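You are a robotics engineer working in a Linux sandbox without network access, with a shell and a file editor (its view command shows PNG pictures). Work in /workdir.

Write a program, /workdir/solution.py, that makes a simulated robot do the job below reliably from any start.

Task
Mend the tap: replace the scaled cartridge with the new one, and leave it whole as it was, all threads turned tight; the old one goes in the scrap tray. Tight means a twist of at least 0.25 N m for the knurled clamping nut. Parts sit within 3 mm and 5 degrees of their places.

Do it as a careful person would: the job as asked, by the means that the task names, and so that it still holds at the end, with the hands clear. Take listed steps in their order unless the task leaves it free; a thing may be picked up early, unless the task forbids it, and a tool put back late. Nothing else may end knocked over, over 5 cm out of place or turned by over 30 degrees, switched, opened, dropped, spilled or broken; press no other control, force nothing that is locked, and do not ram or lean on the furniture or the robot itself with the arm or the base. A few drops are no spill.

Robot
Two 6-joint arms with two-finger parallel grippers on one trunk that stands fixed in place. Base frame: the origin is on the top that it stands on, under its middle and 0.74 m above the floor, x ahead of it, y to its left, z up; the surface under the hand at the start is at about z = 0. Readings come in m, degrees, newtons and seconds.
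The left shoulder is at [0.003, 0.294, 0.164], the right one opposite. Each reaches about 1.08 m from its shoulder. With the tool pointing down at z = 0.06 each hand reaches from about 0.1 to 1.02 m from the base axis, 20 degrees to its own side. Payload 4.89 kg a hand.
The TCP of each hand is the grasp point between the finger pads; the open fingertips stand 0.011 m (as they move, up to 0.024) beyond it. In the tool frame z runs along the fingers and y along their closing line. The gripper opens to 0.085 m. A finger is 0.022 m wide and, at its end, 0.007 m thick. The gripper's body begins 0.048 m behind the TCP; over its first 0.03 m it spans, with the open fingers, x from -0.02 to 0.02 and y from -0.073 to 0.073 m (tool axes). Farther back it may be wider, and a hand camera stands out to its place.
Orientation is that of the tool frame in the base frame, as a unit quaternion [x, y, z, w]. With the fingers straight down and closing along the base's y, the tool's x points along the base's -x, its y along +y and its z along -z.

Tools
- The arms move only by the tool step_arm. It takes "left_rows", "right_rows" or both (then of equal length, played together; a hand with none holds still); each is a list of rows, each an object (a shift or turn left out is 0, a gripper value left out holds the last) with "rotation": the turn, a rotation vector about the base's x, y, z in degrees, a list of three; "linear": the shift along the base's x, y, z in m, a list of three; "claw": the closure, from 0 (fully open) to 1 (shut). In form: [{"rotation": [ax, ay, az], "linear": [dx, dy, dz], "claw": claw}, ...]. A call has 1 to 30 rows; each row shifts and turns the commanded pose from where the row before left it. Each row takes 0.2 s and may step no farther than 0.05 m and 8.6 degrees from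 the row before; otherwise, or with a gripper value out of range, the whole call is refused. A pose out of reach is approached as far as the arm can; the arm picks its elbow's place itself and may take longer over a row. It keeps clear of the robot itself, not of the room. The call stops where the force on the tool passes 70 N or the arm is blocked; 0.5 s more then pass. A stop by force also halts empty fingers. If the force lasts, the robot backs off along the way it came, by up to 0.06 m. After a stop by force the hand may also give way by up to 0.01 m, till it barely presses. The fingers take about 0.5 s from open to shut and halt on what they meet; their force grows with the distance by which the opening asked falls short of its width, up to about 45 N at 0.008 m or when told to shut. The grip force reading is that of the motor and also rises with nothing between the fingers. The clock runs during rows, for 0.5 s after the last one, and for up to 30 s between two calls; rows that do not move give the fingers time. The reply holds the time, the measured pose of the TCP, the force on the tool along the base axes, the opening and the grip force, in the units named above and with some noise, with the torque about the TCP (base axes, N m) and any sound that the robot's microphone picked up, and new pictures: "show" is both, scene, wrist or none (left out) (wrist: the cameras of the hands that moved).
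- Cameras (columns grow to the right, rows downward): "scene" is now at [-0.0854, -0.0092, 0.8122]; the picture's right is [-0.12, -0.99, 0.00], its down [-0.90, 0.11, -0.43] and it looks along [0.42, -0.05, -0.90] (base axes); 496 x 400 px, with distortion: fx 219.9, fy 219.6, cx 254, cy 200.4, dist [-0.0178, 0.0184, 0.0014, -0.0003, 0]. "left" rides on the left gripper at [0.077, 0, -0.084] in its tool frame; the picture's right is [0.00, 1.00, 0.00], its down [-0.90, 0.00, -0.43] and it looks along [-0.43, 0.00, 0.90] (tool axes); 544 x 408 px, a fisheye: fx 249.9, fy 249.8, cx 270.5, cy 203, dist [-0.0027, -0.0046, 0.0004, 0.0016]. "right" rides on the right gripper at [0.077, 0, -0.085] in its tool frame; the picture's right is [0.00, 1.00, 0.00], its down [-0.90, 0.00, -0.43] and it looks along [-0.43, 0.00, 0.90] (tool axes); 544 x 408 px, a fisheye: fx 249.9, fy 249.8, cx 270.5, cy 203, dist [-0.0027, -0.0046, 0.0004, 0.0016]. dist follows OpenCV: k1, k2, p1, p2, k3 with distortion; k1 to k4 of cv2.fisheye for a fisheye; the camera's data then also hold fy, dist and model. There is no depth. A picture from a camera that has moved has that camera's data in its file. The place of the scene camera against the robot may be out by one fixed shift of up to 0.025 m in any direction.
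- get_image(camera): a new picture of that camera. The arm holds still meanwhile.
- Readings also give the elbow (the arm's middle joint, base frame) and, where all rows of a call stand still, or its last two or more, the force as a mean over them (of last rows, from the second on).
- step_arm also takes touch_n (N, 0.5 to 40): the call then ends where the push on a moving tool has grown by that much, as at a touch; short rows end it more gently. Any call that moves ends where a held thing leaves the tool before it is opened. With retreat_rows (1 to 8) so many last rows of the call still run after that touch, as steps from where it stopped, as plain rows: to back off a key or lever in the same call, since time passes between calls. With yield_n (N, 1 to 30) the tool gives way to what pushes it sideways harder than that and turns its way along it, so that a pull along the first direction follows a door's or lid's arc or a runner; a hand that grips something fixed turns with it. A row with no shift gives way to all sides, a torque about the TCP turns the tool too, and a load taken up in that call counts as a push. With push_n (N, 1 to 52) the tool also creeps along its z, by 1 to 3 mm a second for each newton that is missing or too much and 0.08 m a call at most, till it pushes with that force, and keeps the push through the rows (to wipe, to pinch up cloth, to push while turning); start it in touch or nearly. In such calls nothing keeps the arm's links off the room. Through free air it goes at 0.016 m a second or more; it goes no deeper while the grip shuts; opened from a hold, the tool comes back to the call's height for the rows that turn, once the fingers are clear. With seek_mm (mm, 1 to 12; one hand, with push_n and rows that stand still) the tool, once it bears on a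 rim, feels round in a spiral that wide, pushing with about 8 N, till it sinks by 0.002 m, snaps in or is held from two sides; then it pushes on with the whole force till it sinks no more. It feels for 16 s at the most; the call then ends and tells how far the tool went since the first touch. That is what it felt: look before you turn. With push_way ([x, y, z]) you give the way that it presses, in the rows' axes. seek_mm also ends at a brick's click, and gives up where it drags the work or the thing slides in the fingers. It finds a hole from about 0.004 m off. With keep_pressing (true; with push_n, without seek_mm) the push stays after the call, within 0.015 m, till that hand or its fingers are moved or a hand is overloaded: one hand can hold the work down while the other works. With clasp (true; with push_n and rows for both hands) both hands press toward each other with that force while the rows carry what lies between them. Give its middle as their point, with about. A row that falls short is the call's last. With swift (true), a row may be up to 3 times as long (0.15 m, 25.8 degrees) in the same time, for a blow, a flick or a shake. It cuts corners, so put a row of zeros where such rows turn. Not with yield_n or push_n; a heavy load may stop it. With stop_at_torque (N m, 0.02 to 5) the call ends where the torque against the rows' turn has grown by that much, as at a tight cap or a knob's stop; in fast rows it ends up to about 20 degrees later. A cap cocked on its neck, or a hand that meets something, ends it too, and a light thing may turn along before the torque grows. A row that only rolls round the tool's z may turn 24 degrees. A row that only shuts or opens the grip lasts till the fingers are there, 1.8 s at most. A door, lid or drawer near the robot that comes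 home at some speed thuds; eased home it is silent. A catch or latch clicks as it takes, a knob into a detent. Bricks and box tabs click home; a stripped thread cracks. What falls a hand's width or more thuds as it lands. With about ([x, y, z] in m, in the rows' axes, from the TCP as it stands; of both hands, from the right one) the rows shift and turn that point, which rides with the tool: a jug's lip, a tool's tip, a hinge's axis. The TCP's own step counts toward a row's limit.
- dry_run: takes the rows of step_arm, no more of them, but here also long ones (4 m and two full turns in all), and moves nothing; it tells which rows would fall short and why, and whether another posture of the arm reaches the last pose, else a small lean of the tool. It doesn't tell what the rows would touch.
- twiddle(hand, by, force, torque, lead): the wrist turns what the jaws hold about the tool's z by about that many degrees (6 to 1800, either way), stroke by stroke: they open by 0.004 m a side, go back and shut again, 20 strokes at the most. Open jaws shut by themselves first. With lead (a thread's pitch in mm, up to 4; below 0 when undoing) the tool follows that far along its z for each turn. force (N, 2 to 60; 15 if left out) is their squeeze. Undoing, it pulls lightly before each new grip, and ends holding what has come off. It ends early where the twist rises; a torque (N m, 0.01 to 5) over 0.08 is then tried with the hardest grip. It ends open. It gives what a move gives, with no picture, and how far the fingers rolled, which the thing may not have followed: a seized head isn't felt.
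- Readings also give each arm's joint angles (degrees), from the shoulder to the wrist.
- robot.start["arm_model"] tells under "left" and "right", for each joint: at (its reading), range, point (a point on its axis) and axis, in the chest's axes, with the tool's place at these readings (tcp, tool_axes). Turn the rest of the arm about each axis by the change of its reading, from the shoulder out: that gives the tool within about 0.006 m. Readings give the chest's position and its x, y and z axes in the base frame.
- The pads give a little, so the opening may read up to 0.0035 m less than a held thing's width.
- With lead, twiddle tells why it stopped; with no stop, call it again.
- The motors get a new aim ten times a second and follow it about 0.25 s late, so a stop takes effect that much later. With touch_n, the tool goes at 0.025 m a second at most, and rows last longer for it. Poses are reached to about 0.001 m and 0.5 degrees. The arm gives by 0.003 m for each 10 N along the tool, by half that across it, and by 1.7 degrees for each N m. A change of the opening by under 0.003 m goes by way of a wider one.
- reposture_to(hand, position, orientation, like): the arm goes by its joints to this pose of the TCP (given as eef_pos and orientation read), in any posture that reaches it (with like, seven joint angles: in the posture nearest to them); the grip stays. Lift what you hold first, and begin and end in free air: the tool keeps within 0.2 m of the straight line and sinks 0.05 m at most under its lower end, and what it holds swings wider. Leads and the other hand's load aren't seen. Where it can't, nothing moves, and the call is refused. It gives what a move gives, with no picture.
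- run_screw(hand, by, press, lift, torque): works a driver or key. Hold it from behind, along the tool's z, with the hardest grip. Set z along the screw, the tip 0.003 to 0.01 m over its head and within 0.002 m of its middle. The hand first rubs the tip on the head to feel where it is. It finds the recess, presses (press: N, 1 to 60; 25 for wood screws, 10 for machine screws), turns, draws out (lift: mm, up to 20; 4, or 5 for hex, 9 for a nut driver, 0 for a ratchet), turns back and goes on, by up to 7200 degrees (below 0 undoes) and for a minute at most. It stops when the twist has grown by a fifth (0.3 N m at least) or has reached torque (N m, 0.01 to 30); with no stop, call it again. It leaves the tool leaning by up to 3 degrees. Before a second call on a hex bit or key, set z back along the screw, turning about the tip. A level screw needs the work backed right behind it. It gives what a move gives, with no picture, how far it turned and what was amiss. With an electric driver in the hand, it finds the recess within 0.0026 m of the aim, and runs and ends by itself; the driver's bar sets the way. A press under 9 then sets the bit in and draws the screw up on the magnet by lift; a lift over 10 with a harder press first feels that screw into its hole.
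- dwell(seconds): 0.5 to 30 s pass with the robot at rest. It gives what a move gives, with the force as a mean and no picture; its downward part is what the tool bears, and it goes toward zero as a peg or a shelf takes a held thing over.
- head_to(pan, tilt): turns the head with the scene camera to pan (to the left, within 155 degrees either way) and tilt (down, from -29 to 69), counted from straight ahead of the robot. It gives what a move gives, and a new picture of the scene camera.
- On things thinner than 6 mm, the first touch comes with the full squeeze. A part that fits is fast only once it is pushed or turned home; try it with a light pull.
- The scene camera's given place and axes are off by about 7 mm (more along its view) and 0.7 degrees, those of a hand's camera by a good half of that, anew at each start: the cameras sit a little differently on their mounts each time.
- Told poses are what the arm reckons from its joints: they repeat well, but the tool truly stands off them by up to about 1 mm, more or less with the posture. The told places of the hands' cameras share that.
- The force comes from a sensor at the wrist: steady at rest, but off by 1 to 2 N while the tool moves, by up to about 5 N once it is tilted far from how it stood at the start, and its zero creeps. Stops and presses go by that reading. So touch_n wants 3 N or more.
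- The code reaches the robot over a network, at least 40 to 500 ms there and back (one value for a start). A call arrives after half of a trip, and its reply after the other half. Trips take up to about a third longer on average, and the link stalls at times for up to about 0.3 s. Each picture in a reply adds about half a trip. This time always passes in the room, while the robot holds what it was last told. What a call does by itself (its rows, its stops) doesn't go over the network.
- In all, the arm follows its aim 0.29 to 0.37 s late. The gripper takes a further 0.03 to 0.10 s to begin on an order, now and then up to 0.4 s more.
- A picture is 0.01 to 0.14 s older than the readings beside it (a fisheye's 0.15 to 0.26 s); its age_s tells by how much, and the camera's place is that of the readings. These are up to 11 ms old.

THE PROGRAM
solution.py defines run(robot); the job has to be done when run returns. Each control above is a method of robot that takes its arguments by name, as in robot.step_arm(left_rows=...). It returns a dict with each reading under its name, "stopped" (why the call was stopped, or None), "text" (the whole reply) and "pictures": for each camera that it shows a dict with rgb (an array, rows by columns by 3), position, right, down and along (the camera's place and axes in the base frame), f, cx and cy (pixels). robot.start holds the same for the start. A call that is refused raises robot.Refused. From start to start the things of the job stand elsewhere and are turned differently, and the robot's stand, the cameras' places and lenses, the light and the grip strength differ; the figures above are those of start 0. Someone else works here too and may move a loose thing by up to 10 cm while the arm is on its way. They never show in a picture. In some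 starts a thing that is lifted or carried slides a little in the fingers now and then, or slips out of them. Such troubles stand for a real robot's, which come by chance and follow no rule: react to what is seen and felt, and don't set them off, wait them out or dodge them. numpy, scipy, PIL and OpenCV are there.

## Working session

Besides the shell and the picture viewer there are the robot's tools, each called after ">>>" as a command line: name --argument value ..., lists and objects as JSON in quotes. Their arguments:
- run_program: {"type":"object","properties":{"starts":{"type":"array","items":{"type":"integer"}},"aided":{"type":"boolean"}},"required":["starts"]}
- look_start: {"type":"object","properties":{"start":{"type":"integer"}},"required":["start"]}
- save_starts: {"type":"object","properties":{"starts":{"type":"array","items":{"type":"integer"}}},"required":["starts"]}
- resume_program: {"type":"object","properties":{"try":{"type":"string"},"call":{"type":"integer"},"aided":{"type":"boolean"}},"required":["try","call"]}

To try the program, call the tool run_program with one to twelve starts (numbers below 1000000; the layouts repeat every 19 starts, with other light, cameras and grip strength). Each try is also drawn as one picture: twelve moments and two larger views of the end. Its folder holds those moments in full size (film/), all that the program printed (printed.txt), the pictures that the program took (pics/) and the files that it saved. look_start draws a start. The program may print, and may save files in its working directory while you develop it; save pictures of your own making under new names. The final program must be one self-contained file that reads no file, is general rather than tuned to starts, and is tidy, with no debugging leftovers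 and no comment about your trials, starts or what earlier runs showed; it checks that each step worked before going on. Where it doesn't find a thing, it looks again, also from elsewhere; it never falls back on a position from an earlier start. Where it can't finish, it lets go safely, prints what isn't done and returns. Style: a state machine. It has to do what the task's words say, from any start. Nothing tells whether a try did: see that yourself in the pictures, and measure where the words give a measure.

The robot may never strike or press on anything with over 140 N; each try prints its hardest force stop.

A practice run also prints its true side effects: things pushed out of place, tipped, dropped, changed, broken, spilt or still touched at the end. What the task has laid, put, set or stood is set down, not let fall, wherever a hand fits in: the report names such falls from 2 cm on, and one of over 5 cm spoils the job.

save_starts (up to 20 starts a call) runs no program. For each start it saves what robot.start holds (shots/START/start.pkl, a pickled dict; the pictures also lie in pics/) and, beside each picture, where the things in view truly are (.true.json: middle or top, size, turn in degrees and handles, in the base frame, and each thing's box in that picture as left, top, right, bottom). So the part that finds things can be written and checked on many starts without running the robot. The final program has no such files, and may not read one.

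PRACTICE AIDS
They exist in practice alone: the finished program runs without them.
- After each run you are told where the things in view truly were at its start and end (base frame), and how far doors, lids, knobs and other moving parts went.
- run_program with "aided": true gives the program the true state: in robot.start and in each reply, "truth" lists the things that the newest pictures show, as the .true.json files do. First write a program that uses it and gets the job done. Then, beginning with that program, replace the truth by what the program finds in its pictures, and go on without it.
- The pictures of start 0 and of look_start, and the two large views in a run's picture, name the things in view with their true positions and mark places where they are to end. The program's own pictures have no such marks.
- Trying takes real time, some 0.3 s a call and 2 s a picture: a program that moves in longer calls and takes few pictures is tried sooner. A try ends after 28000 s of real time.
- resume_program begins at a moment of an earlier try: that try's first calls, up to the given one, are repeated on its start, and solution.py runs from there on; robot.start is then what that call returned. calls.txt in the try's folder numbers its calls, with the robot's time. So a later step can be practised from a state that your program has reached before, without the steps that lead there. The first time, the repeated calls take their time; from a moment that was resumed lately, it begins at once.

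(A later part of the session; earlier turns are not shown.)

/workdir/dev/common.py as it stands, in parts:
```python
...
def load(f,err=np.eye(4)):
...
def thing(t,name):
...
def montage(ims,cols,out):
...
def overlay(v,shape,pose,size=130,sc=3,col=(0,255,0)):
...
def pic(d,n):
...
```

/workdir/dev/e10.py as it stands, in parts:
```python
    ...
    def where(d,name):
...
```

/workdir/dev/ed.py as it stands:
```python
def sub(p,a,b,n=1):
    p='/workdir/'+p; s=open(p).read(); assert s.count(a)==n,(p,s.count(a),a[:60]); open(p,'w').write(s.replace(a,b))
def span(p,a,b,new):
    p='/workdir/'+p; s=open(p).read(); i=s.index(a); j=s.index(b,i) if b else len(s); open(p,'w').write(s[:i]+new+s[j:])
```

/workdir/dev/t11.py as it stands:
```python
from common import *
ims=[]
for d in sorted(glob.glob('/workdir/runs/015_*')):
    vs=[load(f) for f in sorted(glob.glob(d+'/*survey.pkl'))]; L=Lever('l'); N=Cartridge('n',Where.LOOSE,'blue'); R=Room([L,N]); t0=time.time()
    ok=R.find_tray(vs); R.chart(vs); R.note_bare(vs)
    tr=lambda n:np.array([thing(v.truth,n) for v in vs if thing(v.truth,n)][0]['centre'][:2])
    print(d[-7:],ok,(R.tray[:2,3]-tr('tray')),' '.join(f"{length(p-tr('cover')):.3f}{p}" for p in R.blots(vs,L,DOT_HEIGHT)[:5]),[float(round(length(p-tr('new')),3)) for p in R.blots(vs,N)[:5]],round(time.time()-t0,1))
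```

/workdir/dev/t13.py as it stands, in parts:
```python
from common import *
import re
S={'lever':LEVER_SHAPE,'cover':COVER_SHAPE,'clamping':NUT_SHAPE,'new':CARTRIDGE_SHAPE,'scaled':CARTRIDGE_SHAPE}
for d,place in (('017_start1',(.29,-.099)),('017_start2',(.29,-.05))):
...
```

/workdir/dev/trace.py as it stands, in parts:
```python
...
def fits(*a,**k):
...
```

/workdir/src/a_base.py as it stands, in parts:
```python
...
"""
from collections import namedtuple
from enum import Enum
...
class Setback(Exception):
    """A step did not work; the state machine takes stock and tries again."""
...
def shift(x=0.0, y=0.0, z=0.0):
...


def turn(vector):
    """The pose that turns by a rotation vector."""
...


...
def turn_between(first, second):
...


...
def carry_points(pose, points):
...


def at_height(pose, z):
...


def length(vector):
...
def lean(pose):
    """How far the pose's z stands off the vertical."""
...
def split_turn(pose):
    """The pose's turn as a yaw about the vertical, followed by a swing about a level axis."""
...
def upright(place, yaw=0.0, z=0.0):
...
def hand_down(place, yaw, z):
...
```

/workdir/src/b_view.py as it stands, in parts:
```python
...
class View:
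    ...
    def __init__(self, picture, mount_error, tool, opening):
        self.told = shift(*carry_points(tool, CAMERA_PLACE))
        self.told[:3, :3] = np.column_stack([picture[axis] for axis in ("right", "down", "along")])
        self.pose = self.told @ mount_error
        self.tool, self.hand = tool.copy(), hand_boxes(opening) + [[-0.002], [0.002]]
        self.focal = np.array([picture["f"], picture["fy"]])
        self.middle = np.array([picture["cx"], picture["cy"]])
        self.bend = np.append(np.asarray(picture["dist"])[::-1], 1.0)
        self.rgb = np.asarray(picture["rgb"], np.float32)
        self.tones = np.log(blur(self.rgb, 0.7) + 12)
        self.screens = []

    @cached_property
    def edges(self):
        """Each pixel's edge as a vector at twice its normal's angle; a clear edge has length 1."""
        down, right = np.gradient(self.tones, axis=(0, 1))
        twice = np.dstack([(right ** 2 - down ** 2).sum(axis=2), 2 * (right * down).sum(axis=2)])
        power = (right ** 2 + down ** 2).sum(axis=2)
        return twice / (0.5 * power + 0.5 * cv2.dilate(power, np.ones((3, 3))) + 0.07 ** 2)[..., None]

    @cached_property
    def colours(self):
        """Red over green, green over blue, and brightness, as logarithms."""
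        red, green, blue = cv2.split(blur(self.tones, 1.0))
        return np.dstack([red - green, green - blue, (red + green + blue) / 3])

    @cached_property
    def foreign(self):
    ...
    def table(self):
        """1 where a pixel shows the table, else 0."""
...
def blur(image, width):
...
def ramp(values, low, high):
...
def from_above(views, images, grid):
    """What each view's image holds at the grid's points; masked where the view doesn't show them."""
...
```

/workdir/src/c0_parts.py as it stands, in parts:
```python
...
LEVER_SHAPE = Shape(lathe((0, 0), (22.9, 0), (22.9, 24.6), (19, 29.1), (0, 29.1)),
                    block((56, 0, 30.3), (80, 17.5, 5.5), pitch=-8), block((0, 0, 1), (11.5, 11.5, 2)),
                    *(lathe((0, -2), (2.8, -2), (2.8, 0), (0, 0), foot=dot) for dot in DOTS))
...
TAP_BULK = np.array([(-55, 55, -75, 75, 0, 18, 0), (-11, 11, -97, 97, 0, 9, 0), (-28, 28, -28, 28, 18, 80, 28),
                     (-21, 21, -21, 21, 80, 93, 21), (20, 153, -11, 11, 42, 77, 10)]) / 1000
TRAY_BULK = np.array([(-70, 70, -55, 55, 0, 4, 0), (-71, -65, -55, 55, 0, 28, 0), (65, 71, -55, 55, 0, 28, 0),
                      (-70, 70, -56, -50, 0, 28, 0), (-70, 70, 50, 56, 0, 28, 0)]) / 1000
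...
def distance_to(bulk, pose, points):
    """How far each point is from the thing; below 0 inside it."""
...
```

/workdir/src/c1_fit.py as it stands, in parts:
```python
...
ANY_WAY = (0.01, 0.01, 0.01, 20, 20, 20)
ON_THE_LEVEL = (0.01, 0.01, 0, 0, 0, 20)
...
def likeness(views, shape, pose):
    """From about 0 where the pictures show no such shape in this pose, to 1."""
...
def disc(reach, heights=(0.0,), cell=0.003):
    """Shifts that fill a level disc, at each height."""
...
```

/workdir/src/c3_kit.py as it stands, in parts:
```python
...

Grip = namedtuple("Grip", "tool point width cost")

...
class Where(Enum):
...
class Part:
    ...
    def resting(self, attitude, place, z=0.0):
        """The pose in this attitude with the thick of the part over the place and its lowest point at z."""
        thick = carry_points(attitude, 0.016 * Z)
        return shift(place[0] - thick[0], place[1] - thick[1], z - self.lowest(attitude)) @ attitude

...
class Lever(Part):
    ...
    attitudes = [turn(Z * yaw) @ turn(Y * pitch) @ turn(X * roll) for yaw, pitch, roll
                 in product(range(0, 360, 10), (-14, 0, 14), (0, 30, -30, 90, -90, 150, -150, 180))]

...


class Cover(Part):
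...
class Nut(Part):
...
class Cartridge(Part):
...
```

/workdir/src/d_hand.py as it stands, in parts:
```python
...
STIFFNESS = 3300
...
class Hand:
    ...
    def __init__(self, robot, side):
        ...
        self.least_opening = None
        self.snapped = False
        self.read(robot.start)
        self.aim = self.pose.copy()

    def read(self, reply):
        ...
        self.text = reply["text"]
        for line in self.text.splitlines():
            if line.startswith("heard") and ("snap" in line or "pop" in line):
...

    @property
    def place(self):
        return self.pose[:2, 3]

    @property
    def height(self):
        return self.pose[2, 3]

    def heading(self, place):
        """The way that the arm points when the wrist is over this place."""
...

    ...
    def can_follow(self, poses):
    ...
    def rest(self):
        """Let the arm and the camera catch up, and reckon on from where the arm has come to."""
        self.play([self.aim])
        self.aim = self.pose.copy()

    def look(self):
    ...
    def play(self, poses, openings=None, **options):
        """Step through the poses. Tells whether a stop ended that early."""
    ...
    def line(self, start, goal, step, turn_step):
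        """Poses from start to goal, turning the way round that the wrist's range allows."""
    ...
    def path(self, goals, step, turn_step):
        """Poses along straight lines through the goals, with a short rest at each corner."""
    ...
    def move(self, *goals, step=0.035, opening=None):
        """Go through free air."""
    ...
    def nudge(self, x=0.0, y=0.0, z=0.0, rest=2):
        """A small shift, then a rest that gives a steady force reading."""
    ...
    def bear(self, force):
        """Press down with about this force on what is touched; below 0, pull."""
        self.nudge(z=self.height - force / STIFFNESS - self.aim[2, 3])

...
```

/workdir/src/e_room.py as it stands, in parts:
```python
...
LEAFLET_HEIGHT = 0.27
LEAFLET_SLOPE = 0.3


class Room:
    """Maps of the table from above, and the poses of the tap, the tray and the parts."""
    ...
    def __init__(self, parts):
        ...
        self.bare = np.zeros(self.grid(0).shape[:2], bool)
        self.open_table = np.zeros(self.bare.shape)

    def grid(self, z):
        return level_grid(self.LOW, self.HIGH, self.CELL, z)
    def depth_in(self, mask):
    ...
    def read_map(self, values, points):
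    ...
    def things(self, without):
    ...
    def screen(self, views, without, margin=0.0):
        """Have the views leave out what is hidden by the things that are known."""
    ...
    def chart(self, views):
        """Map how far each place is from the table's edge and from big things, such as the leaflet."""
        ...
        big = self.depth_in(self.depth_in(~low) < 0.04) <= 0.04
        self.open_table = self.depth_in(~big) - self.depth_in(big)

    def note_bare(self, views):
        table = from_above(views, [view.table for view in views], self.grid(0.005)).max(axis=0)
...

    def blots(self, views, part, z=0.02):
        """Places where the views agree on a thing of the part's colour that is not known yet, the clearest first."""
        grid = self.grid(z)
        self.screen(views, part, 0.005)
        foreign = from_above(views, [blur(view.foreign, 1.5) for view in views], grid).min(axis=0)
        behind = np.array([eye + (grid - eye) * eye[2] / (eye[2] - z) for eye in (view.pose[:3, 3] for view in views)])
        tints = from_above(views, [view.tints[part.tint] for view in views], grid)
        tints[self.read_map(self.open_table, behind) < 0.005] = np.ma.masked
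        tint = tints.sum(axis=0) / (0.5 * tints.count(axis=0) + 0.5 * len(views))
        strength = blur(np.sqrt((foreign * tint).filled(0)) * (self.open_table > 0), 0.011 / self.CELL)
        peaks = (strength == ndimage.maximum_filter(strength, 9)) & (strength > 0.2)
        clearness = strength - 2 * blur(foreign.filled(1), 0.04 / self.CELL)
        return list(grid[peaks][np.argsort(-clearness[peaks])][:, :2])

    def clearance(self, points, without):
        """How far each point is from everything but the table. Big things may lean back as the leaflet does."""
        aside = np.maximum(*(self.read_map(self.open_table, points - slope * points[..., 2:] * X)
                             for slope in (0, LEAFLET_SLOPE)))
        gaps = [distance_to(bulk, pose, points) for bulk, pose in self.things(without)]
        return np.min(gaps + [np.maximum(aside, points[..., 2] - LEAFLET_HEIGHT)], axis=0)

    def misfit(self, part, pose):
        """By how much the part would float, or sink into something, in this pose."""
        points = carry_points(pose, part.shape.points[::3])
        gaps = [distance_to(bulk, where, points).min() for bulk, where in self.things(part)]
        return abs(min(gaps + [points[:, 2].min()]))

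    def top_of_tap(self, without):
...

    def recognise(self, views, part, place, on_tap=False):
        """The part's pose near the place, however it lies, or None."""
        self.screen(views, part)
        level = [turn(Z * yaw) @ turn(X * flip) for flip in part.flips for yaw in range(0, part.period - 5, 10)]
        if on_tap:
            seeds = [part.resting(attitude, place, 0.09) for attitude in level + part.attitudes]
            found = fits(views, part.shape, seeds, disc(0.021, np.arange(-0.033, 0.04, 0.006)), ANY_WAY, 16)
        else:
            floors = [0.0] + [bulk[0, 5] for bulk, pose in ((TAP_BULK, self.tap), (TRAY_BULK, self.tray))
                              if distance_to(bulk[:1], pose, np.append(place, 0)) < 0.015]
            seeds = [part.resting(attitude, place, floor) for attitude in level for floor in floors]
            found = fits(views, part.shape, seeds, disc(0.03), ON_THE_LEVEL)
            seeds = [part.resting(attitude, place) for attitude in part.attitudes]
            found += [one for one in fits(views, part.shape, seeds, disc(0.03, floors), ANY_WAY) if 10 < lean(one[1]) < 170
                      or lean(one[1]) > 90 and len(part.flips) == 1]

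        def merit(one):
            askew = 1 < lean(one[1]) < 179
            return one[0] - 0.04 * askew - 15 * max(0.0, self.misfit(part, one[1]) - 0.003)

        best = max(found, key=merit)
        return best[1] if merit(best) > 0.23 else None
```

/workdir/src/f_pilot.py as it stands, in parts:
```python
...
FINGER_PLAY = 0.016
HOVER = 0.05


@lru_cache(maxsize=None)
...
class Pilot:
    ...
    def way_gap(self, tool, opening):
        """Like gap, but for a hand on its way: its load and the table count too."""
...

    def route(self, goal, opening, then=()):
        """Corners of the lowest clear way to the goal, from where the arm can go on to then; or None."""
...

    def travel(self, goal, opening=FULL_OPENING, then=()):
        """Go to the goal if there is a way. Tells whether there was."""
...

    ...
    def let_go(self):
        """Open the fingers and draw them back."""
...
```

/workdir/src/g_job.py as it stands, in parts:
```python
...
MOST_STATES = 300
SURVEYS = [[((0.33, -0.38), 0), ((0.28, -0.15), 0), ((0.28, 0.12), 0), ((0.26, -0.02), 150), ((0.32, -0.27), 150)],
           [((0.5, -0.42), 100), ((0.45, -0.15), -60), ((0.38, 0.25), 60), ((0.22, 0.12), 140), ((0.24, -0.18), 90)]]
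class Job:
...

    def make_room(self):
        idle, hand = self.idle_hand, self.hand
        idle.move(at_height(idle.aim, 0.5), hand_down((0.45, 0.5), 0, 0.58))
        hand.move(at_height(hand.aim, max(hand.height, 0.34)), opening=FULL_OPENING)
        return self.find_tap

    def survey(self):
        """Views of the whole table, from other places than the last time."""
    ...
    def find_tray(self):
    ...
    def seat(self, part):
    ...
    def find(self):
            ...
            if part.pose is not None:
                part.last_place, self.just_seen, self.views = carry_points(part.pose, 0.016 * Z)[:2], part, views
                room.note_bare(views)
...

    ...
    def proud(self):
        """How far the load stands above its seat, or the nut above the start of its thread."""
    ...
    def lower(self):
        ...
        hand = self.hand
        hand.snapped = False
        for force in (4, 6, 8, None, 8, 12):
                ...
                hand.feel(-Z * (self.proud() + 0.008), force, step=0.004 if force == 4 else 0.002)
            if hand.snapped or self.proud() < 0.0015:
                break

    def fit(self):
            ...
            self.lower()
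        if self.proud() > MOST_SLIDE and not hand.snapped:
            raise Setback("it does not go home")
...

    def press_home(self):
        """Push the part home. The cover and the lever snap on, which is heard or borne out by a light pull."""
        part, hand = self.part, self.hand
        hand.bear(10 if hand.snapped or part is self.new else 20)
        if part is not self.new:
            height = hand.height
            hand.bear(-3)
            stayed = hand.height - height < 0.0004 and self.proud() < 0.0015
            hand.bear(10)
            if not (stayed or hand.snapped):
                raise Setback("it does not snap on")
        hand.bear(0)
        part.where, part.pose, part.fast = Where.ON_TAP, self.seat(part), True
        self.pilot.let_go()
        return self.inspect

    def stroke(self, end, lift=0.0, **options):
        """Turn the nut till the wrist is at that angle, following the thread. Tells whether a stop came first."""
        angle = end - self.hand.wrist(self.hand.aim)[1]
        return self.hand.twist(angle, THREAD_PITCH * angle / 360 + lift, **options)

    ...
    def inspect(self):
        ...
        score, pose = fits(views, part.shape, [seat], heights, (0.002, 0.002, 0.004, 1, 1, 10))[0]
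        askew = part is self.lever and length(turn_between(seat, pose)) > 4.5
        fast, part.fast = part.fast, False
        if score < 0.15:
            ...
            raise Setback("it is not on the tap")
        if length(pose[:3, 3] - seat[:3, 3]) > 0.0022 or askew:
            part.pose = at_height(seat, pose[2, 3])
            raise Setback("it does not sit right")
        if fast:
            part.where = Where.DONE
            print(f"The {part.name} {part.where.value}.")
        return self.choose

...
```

```bash
cd /workdir && python3 - <<'E'
exec(open('dev/ed.py').read())
# walls
sub('src/e_room.py','''        self.open_table = np.zeros(self.bare.shape)
''','''        self.open_table = np.zeros(self.bare.shape)
        self.far_edge, self.right_edge = self.HIGH[0], self.LOW[1]
''')
sub('src/e_room.py','''self.depth_in(~big) - self.depth_in(big)
''','''self.depth_in(~big) - self.depth_in(big)
        self.far_edge, self.right_edge = grid[self.open_table > 0.02, 0].max(), grid[self.open_table > 0.02, 1].min()
''')
span('src/e_room.py','    def clearance','    def misfit','''    def clearance(self, points, without):
        """How far each point is from everything but the table.

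        Big things may lean back as the leaflet does, and walls may rise at the table's far and right edges.
        """
        aside = np.maximum(*(self.read_map(self.open_table, points - slope * points[..., 2:] * X)
                             for slope in (0, LEAFLET_SLOPE)))
        gaps = [np.maximum(aside, points[..., 2] - LEAFLET_HEIGHT),
                self.far_edge - points[..., 0], points[..., 1] - self.right_edge]
        return np.min(gaps + [distance_to(bulk, pose, points) for bulk, pose in self.things(without)], axis=0)

''')
span('src/e_room.py','    def recognise',None,'''    def recognise(self, views, part, place, on_tap=False):
        """The part's pose near the place, however it lies, or None."""
        def merit(score, pose):
            askew = 1 < lean(pose) < 179
            return score - 0.04 * askew - 15 * max(0.0, self.misfit(part, pose) - 0.004)

        self.screen(views, part)
        level = [turn(Z * yaw) @ turn(X * flip) for flip in part.flips for yaw in range(0, part.period - 5, 10)]
        if on_tap:
            top = shift(*place, self.top_of_tap(part))
            seeds = [top @ attitude @ shift(*-THICK) for attitude in level + part.attitudes]
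            found = fits(views, part.shape, seeds, disc(0.024, np.arange(-0.035, 0.026, 0.005), 0.004), ANY_WAY, 16)
        else:
            floors = [0.0] + [bulk[0, 5] for bulk, pose in ((TAP_BULK, self.tap), (TRAY_BULK, self.tray))
                              if distance_to(bulk[:1], pose, np.append(place, 0)) < 0.015]
            seeds = [part.resting(attitude, place, floor) for attitude in level for floor in floors]
            found = fits(views, part.shape, seeds, disc(0.03), ON_THE_LEVEL)
            if merit(*found[0]) < PLAIN_LIKENESS:
                seeds = [part.resting(attitude, place) for attitude in part.attitudes]
                found += [(score, pose) for score, pose in fits(views, part.shape, seeds, disc(0.03, floors), ANY_WAY)
                          if all(abs(lean(pose) - flip) > 10 for flip in part.flips)]
        best = max(found, key=lambda one: merit(*one))
        return best[1] if merit(*best) > LEAST_LIKENESS else None
''')
sub('src/e_room.py','LEAFLET_SLOPE = 0.3\n','LEAFLET_SLOPE = 0.3\nLEAST_LIKENESS = 0.24\nPLAIN_LIKENESS = 0.4\n')
sub('src/c3_kit.py','thick = carry_points(attitude, 0.016 * Z)','thick = carry_points(attitude, THICK)')
sub('src/c3_kit.py','Grip = namedtuple','THICK = 0.016 * Z\nGrip = namedtuple')
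sub('src/g_job.py','0.016 * Z','THICK',2)
sub('src/c3_kit.py','(-14, 0, 14)','range(-42, 57, 14)')
# force-based bearing
sub('src/d_hand.py','''        self.nudge(z=self.height - force / STIFFNESS - self.aim[2, 3])''','''        self.nudge(z=(self.push - force) / STIFFNESS)''')
sub('src/d_hand.py','''    def heading(self''','''    @property
    def push(self):
        """How much harder the hand presses down than at its last rest."""
        return self.force[2] - self.force_at_rest[2]

    def heading(self''')
sub('src/d_hand.py','''        self.play([self.aim])
        self.aim = self.pose.copy()
''','''        self.play([self.aim])
        self.aim, self.force_at_rest = self.pose.copy(), self.force
''')
sub('src/d_hand.py','''        self.read(robot.start)
        self.aim = self.pose.copy()''','''        self.read(robot.start)
        self.aim, self.force_at_rest = self.pose.copy(), self.force''')
span('src/g_job.py','    def press_home','    def stroke','''    def press_home(self):
        """Push the part home. The cover and the lever snap on, which is heard or borne out by a light pull."""
        part, hand = self.part, self.hand
        hand.bear(8 if hand.sound == "snap" or part is self.new else 20)
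        if part is not self.new:
            height = hand.height
            hand.bear(1)
            hand.bear(-2.5)
            stayed = hand.height - height < 0.0004 and self.proud() < 0.0015
            hand.bear(8)
            if not (stayed or hand.sound == "snap"):
                raise Setback("it does not snap on")
        # The pads draw back as they open; a light push keeps them from pulling the part off again.
        hand.bear(4)
        part.where, part.pose = Where.ON_TAP, self.seat(part)
        self.pilot.let_go()
        part.fast = hand.sound != "pop"
        return self.inspect

''')
sub('src/g_job.py','hand.snapped = False','hand.sound = None')
sub('src/g_job.py','if hand.snapped or','if hand.sound == "snap" or')
sub('src/g_job.py','and not hand.snapped','and hand.sound != "snap"')
sub('src/d_hand.py','self.snapped = False','self.sound = None')
span('src/d_hand.py','        for line in self.text','\n    @property','''        heard = " ".join(re.findall("heard:.*", self.text))
        self.sound = [self.sound, *re.findall("snap|pop", heard)][-1]
''')
sub('src/a_base.py','from collections','import re\nfrom collections')
sub('src/g_job.py','''        askew = part is self.lever and length(turn_between(seat, pose)) > 4.5
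''','''        askew = part is self.lever and (length(turn_between(seat, pose)) > 4.5 or lean(pose) > 2.5)
''')
sub('src/g_job.py','''        if length(pose[:3, 3] - seat[:3, 3]) > 0.0022 or askew:
            part.pose = at_height(seat, pose[2, 3])
            raise Setback("it does not sit right")
        if fast:
            part.where = Where.DONE
            print(f"The {part.name} {part.where.value}.")
''','''        if abs(pose[2, 3] - seat[2, 3]) > 0.002 or length(pose[:2, 3] - seat[:2, 3]) > 0.003 or askew or not fast:
            part.pose = at_height(seat, pose[2, 3])
            raise Setback("it does not sit fast")
        part.where = Where.DONE
        print(f"The {part.name} {part.where.value}.")
''')
sub('src/g_job.py','''        idle.move(at_height(idle.aim, 0.5), hand_down((0.45, 0.5), 0, 0.58))
''','''        idle.move(at_height(idle.aim, 0.5), *(hand_down(place, idle.heading(place), 0.58) for place in WAY_OUT))
''')
sub('src/g_job.py','''    def make_room(self):
''','''    def make_room(self):
        """Swing the idle arm round to the back, which turns its shoulder away from the work."""
''')
sub('src/g_job.py','SURVEYS = ','WAY_OUT = [(0.45, 0.5), (0.3, 0.72), (0.0, 0.78), (-0.21, 0.67)]\nSURVEYS = ')
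span('src/f_pilot.py','    def route','    def travel','''    def clear_way(self, stations, opening, heights):
        """Corners of a way through the stations, at the first of these heights at which it is clear; or None."""
        hand = self.hand
        for z in heights:
            corners = [at_height(pose, max(z, pose[2, 3])) for pose in (hand.aim, *stations)]
            across = [pose for leg in zip(corners, corners[1:]) for pose in hand.line(*leg, 0.015, 10)]
            down = hand.line(corners[-1], stations[-1], 0.02, 10)
            if (all(self.way_gap(pose, max(opening, hand.opening)) > 0.012 for pose in across)
                    and all(self.way_gap(pose, opening) > 0.001 for pose in down)):
                return [pose for before, pose in zip([hand.aim] + corners, corners + stations[-1:])
                        if not np.allclose(before, pose)] or stations[-1:]
        return None

    def route(self, goal, opening, then):
        """Corners of a clear way to the goal that the arm can follow, and go on from to then; or None."""
        middle = hand_down(OPEN_MIDDLE, self.hand.heading(OPEN_MIDDLE), 0.0)
        for stations, heights in product(([goal], [middle, goal]), ((0.0, 0.07, 0.11, 0.15), (0.19, 0.24, 0.3, 0.38))):
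            corners = self.clear_way(stations, opening, heights)
            if corners and self.hand.can_follow(self.hand.path(corners + list(then), 0.05, 25)):
                return corners
        return None

''')
sub('src/f_pilot.py','HOVER = 0.05\n','HOVER = 0.05\nOPEN_MIDDLE = (0.33, -0.12)\n')
sub('src/e_room.py','''        return list(grid[peaks][np.argsort(-clearness[peaks])][:, :2])
''','''        self.clearness = np.sort(clearness[peaks])[::-1]
        return list(grid[peaks][np.argsort(-clearness[peaks])][:, :2])
''')
E
cat >> dev/common.py <<'E'
def kit(): return dict(scaled=Cartridge('scaled'),new=Cartridge('new',Where.LOOSE,'blue'),nut=Nut('nut'),cover=Cover('cover'),lever=Lever('lever'))
E
cat > dev/t17.py <<'E'
from common import *
cal=pickle.load(open('cal.pkl','rb'))
for d in sorted(glob.glob('/workdir/runs/015_*')):
    vs=[load(f,cal[d]) for f in sorted(glob.glob(d+'/*survey.pkl')+glob.glob(d+'/*cal.pkl'))]; K=kit(); R=Room(list(K.values()))
    R.find_tray(vs); R.chart(vs); R.tap=upright(thing(vs[-1].truth,'cover')['centre'])
    vs=[load(f,cal[d]) for f in sorted(glob.glob(d+'/*end.pkl'))]
    if not vs: continue
    tr={n:[thing(v.truth,n) for v in vs if thing(v.truth,n)] for n in K}; tr={n:np.array(t[0]['centre']) for n,t in tr.items() if t}
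    def who(p):
        n=min(tr,key=lambda n:length(tr[n][:2]-p)-.03*(n=='lever')); return n[:3] if length(tr[n][:2]-p)<.03+.03*(n=='lever') else '-'
    print(d[-7:],f'{R.far_edge:.2f} {R.right_edge:.2f}',[n for n in tr if tr[n][2]>.08],' | '.join(' '.join(f'{who(p)}{c:.2f}' for p,c in zip(R.blots(vs,K[n])[:7],R.clearness)) for n in ('cover','nut','new')))
K=kit(); R=Room(list(K.values())); R.open_table,R.bare,R.tap,R.tray,m=pickle.load(open('/workdir/runs/018_start14/room.pk','rb'))
for n in ('scaled','nut','cover'): K[n].pose=R.tap@shift(z=K[n].seat)
vs=[pic('018_start14',n) for n in (46,47,48)]; t=time.time(); P=R.recognise(vs,K['lever'],R.tap[:2,3],True); print(time.time()-t,P,lean(P),likeness(vs,LEVER_SHAPE,P),R.misfit(K['lever'],P))
E
cd dev; python3 t17.py
```

```text
_start1 0.80 -0.70 [] nut0.44 cov0.42 new0.40 lev0.37 -0.15 --0.01 --0.07 | --0.56 --0.61 --0.62 --0.72 --0.96 | new0.32
start10 0.80 -0.70 [] sca0.45 lev0.42 new0.32 cov0.32 -0.16 -0.14 -0.14 | nut0.24 | new0.21 --0.80
start12 0.80 -0.66 [] sca0.55 new0.51 lev0.47 cov0.35 -0.22 -0.18 -0.18 | nut-0.13 --0.25 | new0.33
start13 0.81 -0.70 ['nut', 'cover'] new0.59 lev0.49 -0.04 --0.01 --0.05 --0.05 --0.17 |  | new0.50
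start16 0.75 -0.65 [] new0.47 sca0.35 lev0.23 -0.23 -0.20 -0.19 -0.19 | nut0.29 | new0.30
start17 0.74 -0.59 ['scaled', 'nut'] new0.46 cov0.43 lev0.40 --0.35 --0.38 --0.39 --0.42 |  | new0.25
_start2 0.80 -0.64 [] cov0.47 lev0.39 new0.34 -0.23 -0.21 -0.20 -0.20 | nut-0.01 | new0.30 --0.85
_start3 0.80 -0.70 [] new0.53 sca0.50 cov0.50 lev0.47 -0.17 -0.16 -0.14 | nut0.31 | new0.44
_start7 0.81 -0.70 ['scaled'] new0.44 cov0.43 lev0.41 nut0.15 -0.11 -0.09 -0.05 | nut0.30 | new0.27
_start8 0.80 -0.70 [] sca0.50 -0.13 -0.12 -0.02 lev0.01 --0.04 --0.10 | nut-0.41 | new-0.68
_start9 0.80 -0.70 ['scaled', 'nut'] new0.52 cov0.37 lev0.16 lev-0.08 --0.11 --0.19 --0.35 | --0.70 --0.89 | new0.34Traceback (most recent call last):
  File "/workdir/dev/t17.py", line 14, in <module>
    vs=[pic('018_start14',n) for n in (46,47,48)]; t=time.time(); P=R.recognise(vs,K['lever'],R.tap[:2,3],True); print(time.time()-t,P,lean(P),likeness(vs,LEVER_SHAPE,P),R.misfit(K['lever'],P))
                                                                                                                                       ~~~~^^^
  File "/workdir/src/a_base.py", line 83, in lean
    return np.degrees(np.arccos(np.clip(pose[2, 2], -1, 1)))
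                                        ~~~~^^^^^^
TypeError: 'NoneType' object is not subscriptable
```

```bash
cd /workdir && python3 - <<'E'
exec(open('dev/ed.py').read())
sub('src/b_view.py','''        self.screens = []
''','''        self.screens = []
        self.earlier = None
''')
sub('src/b_view.py','''    @cached_property
    def table(self):''','''    @cached_property
    def news(self):
        """Like foreign, but without what an earlier view from the same place showed as well."""
        if self.earlier is None:
            return self.foreign
        before, play = self.earlier.tones, np.ones((5, 5))
        now = self.tones - np.median(self.tones - before, axis=(0, 1))
        change = np.maximum(now - cv2.dilate(before, play), cv2.erode(before, play) - now).max(axis=2)
        return self.foreign * cv2.dilate(ramp(change, 0.06, 0.16), play)

    @cached_property
    def table(self):''')
span('src/e_room.py','    def blots','    def clearance','''    def blots(self, views, part, z=0.02):
        """Places where the views agree on a small thing that is not known yet, the likest to the part first."""
        grid = self.grid(z)
        self.screen(views, part, 0.005)
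        news = from_above(views, [blur(view.news, 1.5) for view in views], grid).min(axis=0)
        tints = from_above(views, [0.2 + 0.8 * view.tints[part.tint] for view in views], grid)
        behind = np.array([eye + (grid - eye) * eye[2] / (eye[2] - z) for eye in (view.pose[:3, 3] for view in views)])
        tints[self.read_map(self.open_table, behind) < -0.01] = np.ma.masked
        tint = tints.sum(axis=0) / (0.5 * tints.count(axis=0) + 0.5 * len(views))
        strength = blur(np.sqrt((news * tint).filled(0)) * (self.open_table > -0.01), 0.011 / self.CELL)
        peaks = (strength == ndimage.maximum_filter(strength, 9)) & (strength > 0.15)
        clearness = strength * (1 - blur(news.filled(1), 0.04 / self.CELL)) ** 4
        self.clearness = np.sort(clearness[peaks])[::-1]
        return list(grid[peaks][np.argsort(-clearness[peaks])][:, :2])

''')
sub('dev/t17.py',"    vs=[load(f,cal[d]) for f in sorted(glob.glob(d+'/*end.pkl'))]\n","    v0=vs; vs=[load(f,cal[d]) for f in sorted(glob.glob(d+'/*end.pkl'))]\n    for a,b in zip(vs,v0): a.earlier=b\n")
span('dev/t17.py',"vs=[pic('018",None,'''vs=[pic('018_start14',n) for n in (46,47,48)]; t=time.time()
_f=fits; RES=[]
def fits(*a,**k):
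    r=_f(*a,**k); RES[:]=r; return r
P=R.recognise(vs,K['lever'],R.tap[:2,3],True); print(time.time()-t)
for s,P in RES[:8]: print(round(s,2),P[:3,3]*1000,split_turn(P),round(R.misfit(K['lever'],P),4))
montage([overlay(v,LEVER_SHAPE,RES[0][1],200,2) for v in vs],3,'/workdir/v1.png')
''')
sub('dev/t17.py',"[n for n in tr if tr[n][2]>.08]","[n for n in K if n not in tr or not 0<tr[n][2]<.08]")
E
cd dev; python3 t17.py; python3 t11.py | cut -c1-80,150-
```

```text
_start1 0.80 -0.70 [] cov0.38 new0.36 nut0.33 lev0.32 | cov0.18 new0.16 nut0.16 lev0.14 | new0.33 cov0.18 lev0.16 nut0.15
start10 0.80 -0.70 [] sca0.42 lev0.34 new0.31 cov0.31 nut0.20 -0.09 | nut0.30 sca0.19 lev0.15 new0.14 cov0.14 | new0.28 sca0.19 lev0.17 nut0.15 cov0.14
start12 0.80 -0.66 [] sca0.44 lev0.39 cov0.24 | sca0.20 lev0.18 nut0.11 | sca0.20 lev0.18 cov0.11 nut0.06
start13 0.81 -0.70 ['scaled', 'nut', 'cover'] lev0.39 | lev0.18 | lev0.18
start16 0.75 -0.65 [] new0.40 sca0.35 nut0.32 lev0.27 cov0.03 | nut0.35 new0.18 sca0.16 lev0.12 | new0.34 nut0.20 sca0.16 lev0.12
start17 0.74 -0.59 ['scaled', 'nut'] cov0.37 lev0.32 | cov0.17 lev0.14 | cov0.17 lev0.14
_start2 0.80 -0.64 [] cov0.37 lev0.33 new0.24 -0.18 sca0.14 | cov0.17 nut0.16 lev0.15 new0.11 | new0.23 cov0.17 lev0.15 sca0.07
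_start3 0.80 -0.70 [] sca0.44 new0.43 cov0.38 lev0.37 nut0.27 -0.18 -0.15 | nut0.34 sca0.20 new0.20 cov0.17 lev0.17 | new0.40 sca0.20 nut0.18 cov0.17 lev0.17
_start7 0.81 -0.70 ['scaled'] cov0.33 lev0.32 nut0.29 -0.16 -0.07 | nut0.35 cov0.15 lev0.15 | nut0.19 cov0.15 lev0.15
_start8 0.80 -0.70 [] sca0.43 lev0.09 new0.08 | sca0.20 new0.04 nut0.03 | sca0.20 new0.08 lev0.04 nut0.02
_start9 0.80 -0.70 ['scaled', 'nut'] cov0.31 lev0.22 lev0.19 | cov0.14 lev0.11 lev0.09 | cov0.14 lev0.11 lev0.09
18.1373929977417
_start1 True [ 0.    -0.002] 0.005[ 0.29 -0.1 ] 0.507[0.395 0.395] 0.488[0.235 011, 0.249] 1.1
start10 True [-0.004 -0.009] 0.007[ 0.29  -0.105] 0.060[ 0.345 -0.1  ] 0.480[0.2 0.463, 0.526] 1.1
start12 True [ 0.001 -0.007] 0.000[ 0.285 -0.05 ] 0.601[0.31 0.55] 0.191[0.27 0.0.116] 1.0
start13 True [ 0.005 -0.003] 0.005[ 0.29 -0.1 ] 0.060[ 0.345 -0.1  ] 0.184[0.195, 0.463] 1.1
start16 True [ 0.011 -0.013] 0.010[ 0.245 -0.05 ] 0.070[ 0.305 -0.05 ] 0.463[0.2.534, 0.507] 1.2
start17 True [0.001 0.002] 0.005[0.235 0.005] 0.553[0.295 0.55 ] 0.564[0.36 0.5554] 1.2
_start2 True [0. 0.] 0.005[ 0.29 -0.05] 0.471[0.25 0.42] 0.601[0.31 0.55] 0.508[1
_start3 True [ 0.    -0.007] 0.007[ 0.29  -0.105] 0.065[ 0.35 -0.1 ] 0.488[0.495654, 0.714] 1.1
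_start5 True [-0.001 -0.007] 0.007[ 0.24  -0.105] 0.070[ 0.305 -0.1  ] 0.225[0.2 0.553, 0.49] 1.2
_start7 True [-0.001 -0.007] 0.000[ 0.285 -0.1  ] 0.055[ 0.34 -0.1 ] 0.585[0.39 .57, 0.59] 1.1
_start8 True [ 0.002 -0.005] 0.005[ 0.285 -0.105] 0.060[ 0.345 -0.1  ] 0.502[0.3 0.636, 0.664] 1.1
_start9 True [ 0.001 -0.013] 0.007[ 0.29  -0.105] 0.065[ 0.35 -0.1 ] 0.503[0.4  46, 0.172] 1.1Traceback (most recent call last):
  File "/workdir/dev/t17.py", line 21, in <module>
    montage([overlay(v,LEVER_SHAPE,RES[0][1],200,2) for v in vs],3,'/workdir/v1.png')
                                   ~~~^^^
IndexError: list index out of range
```

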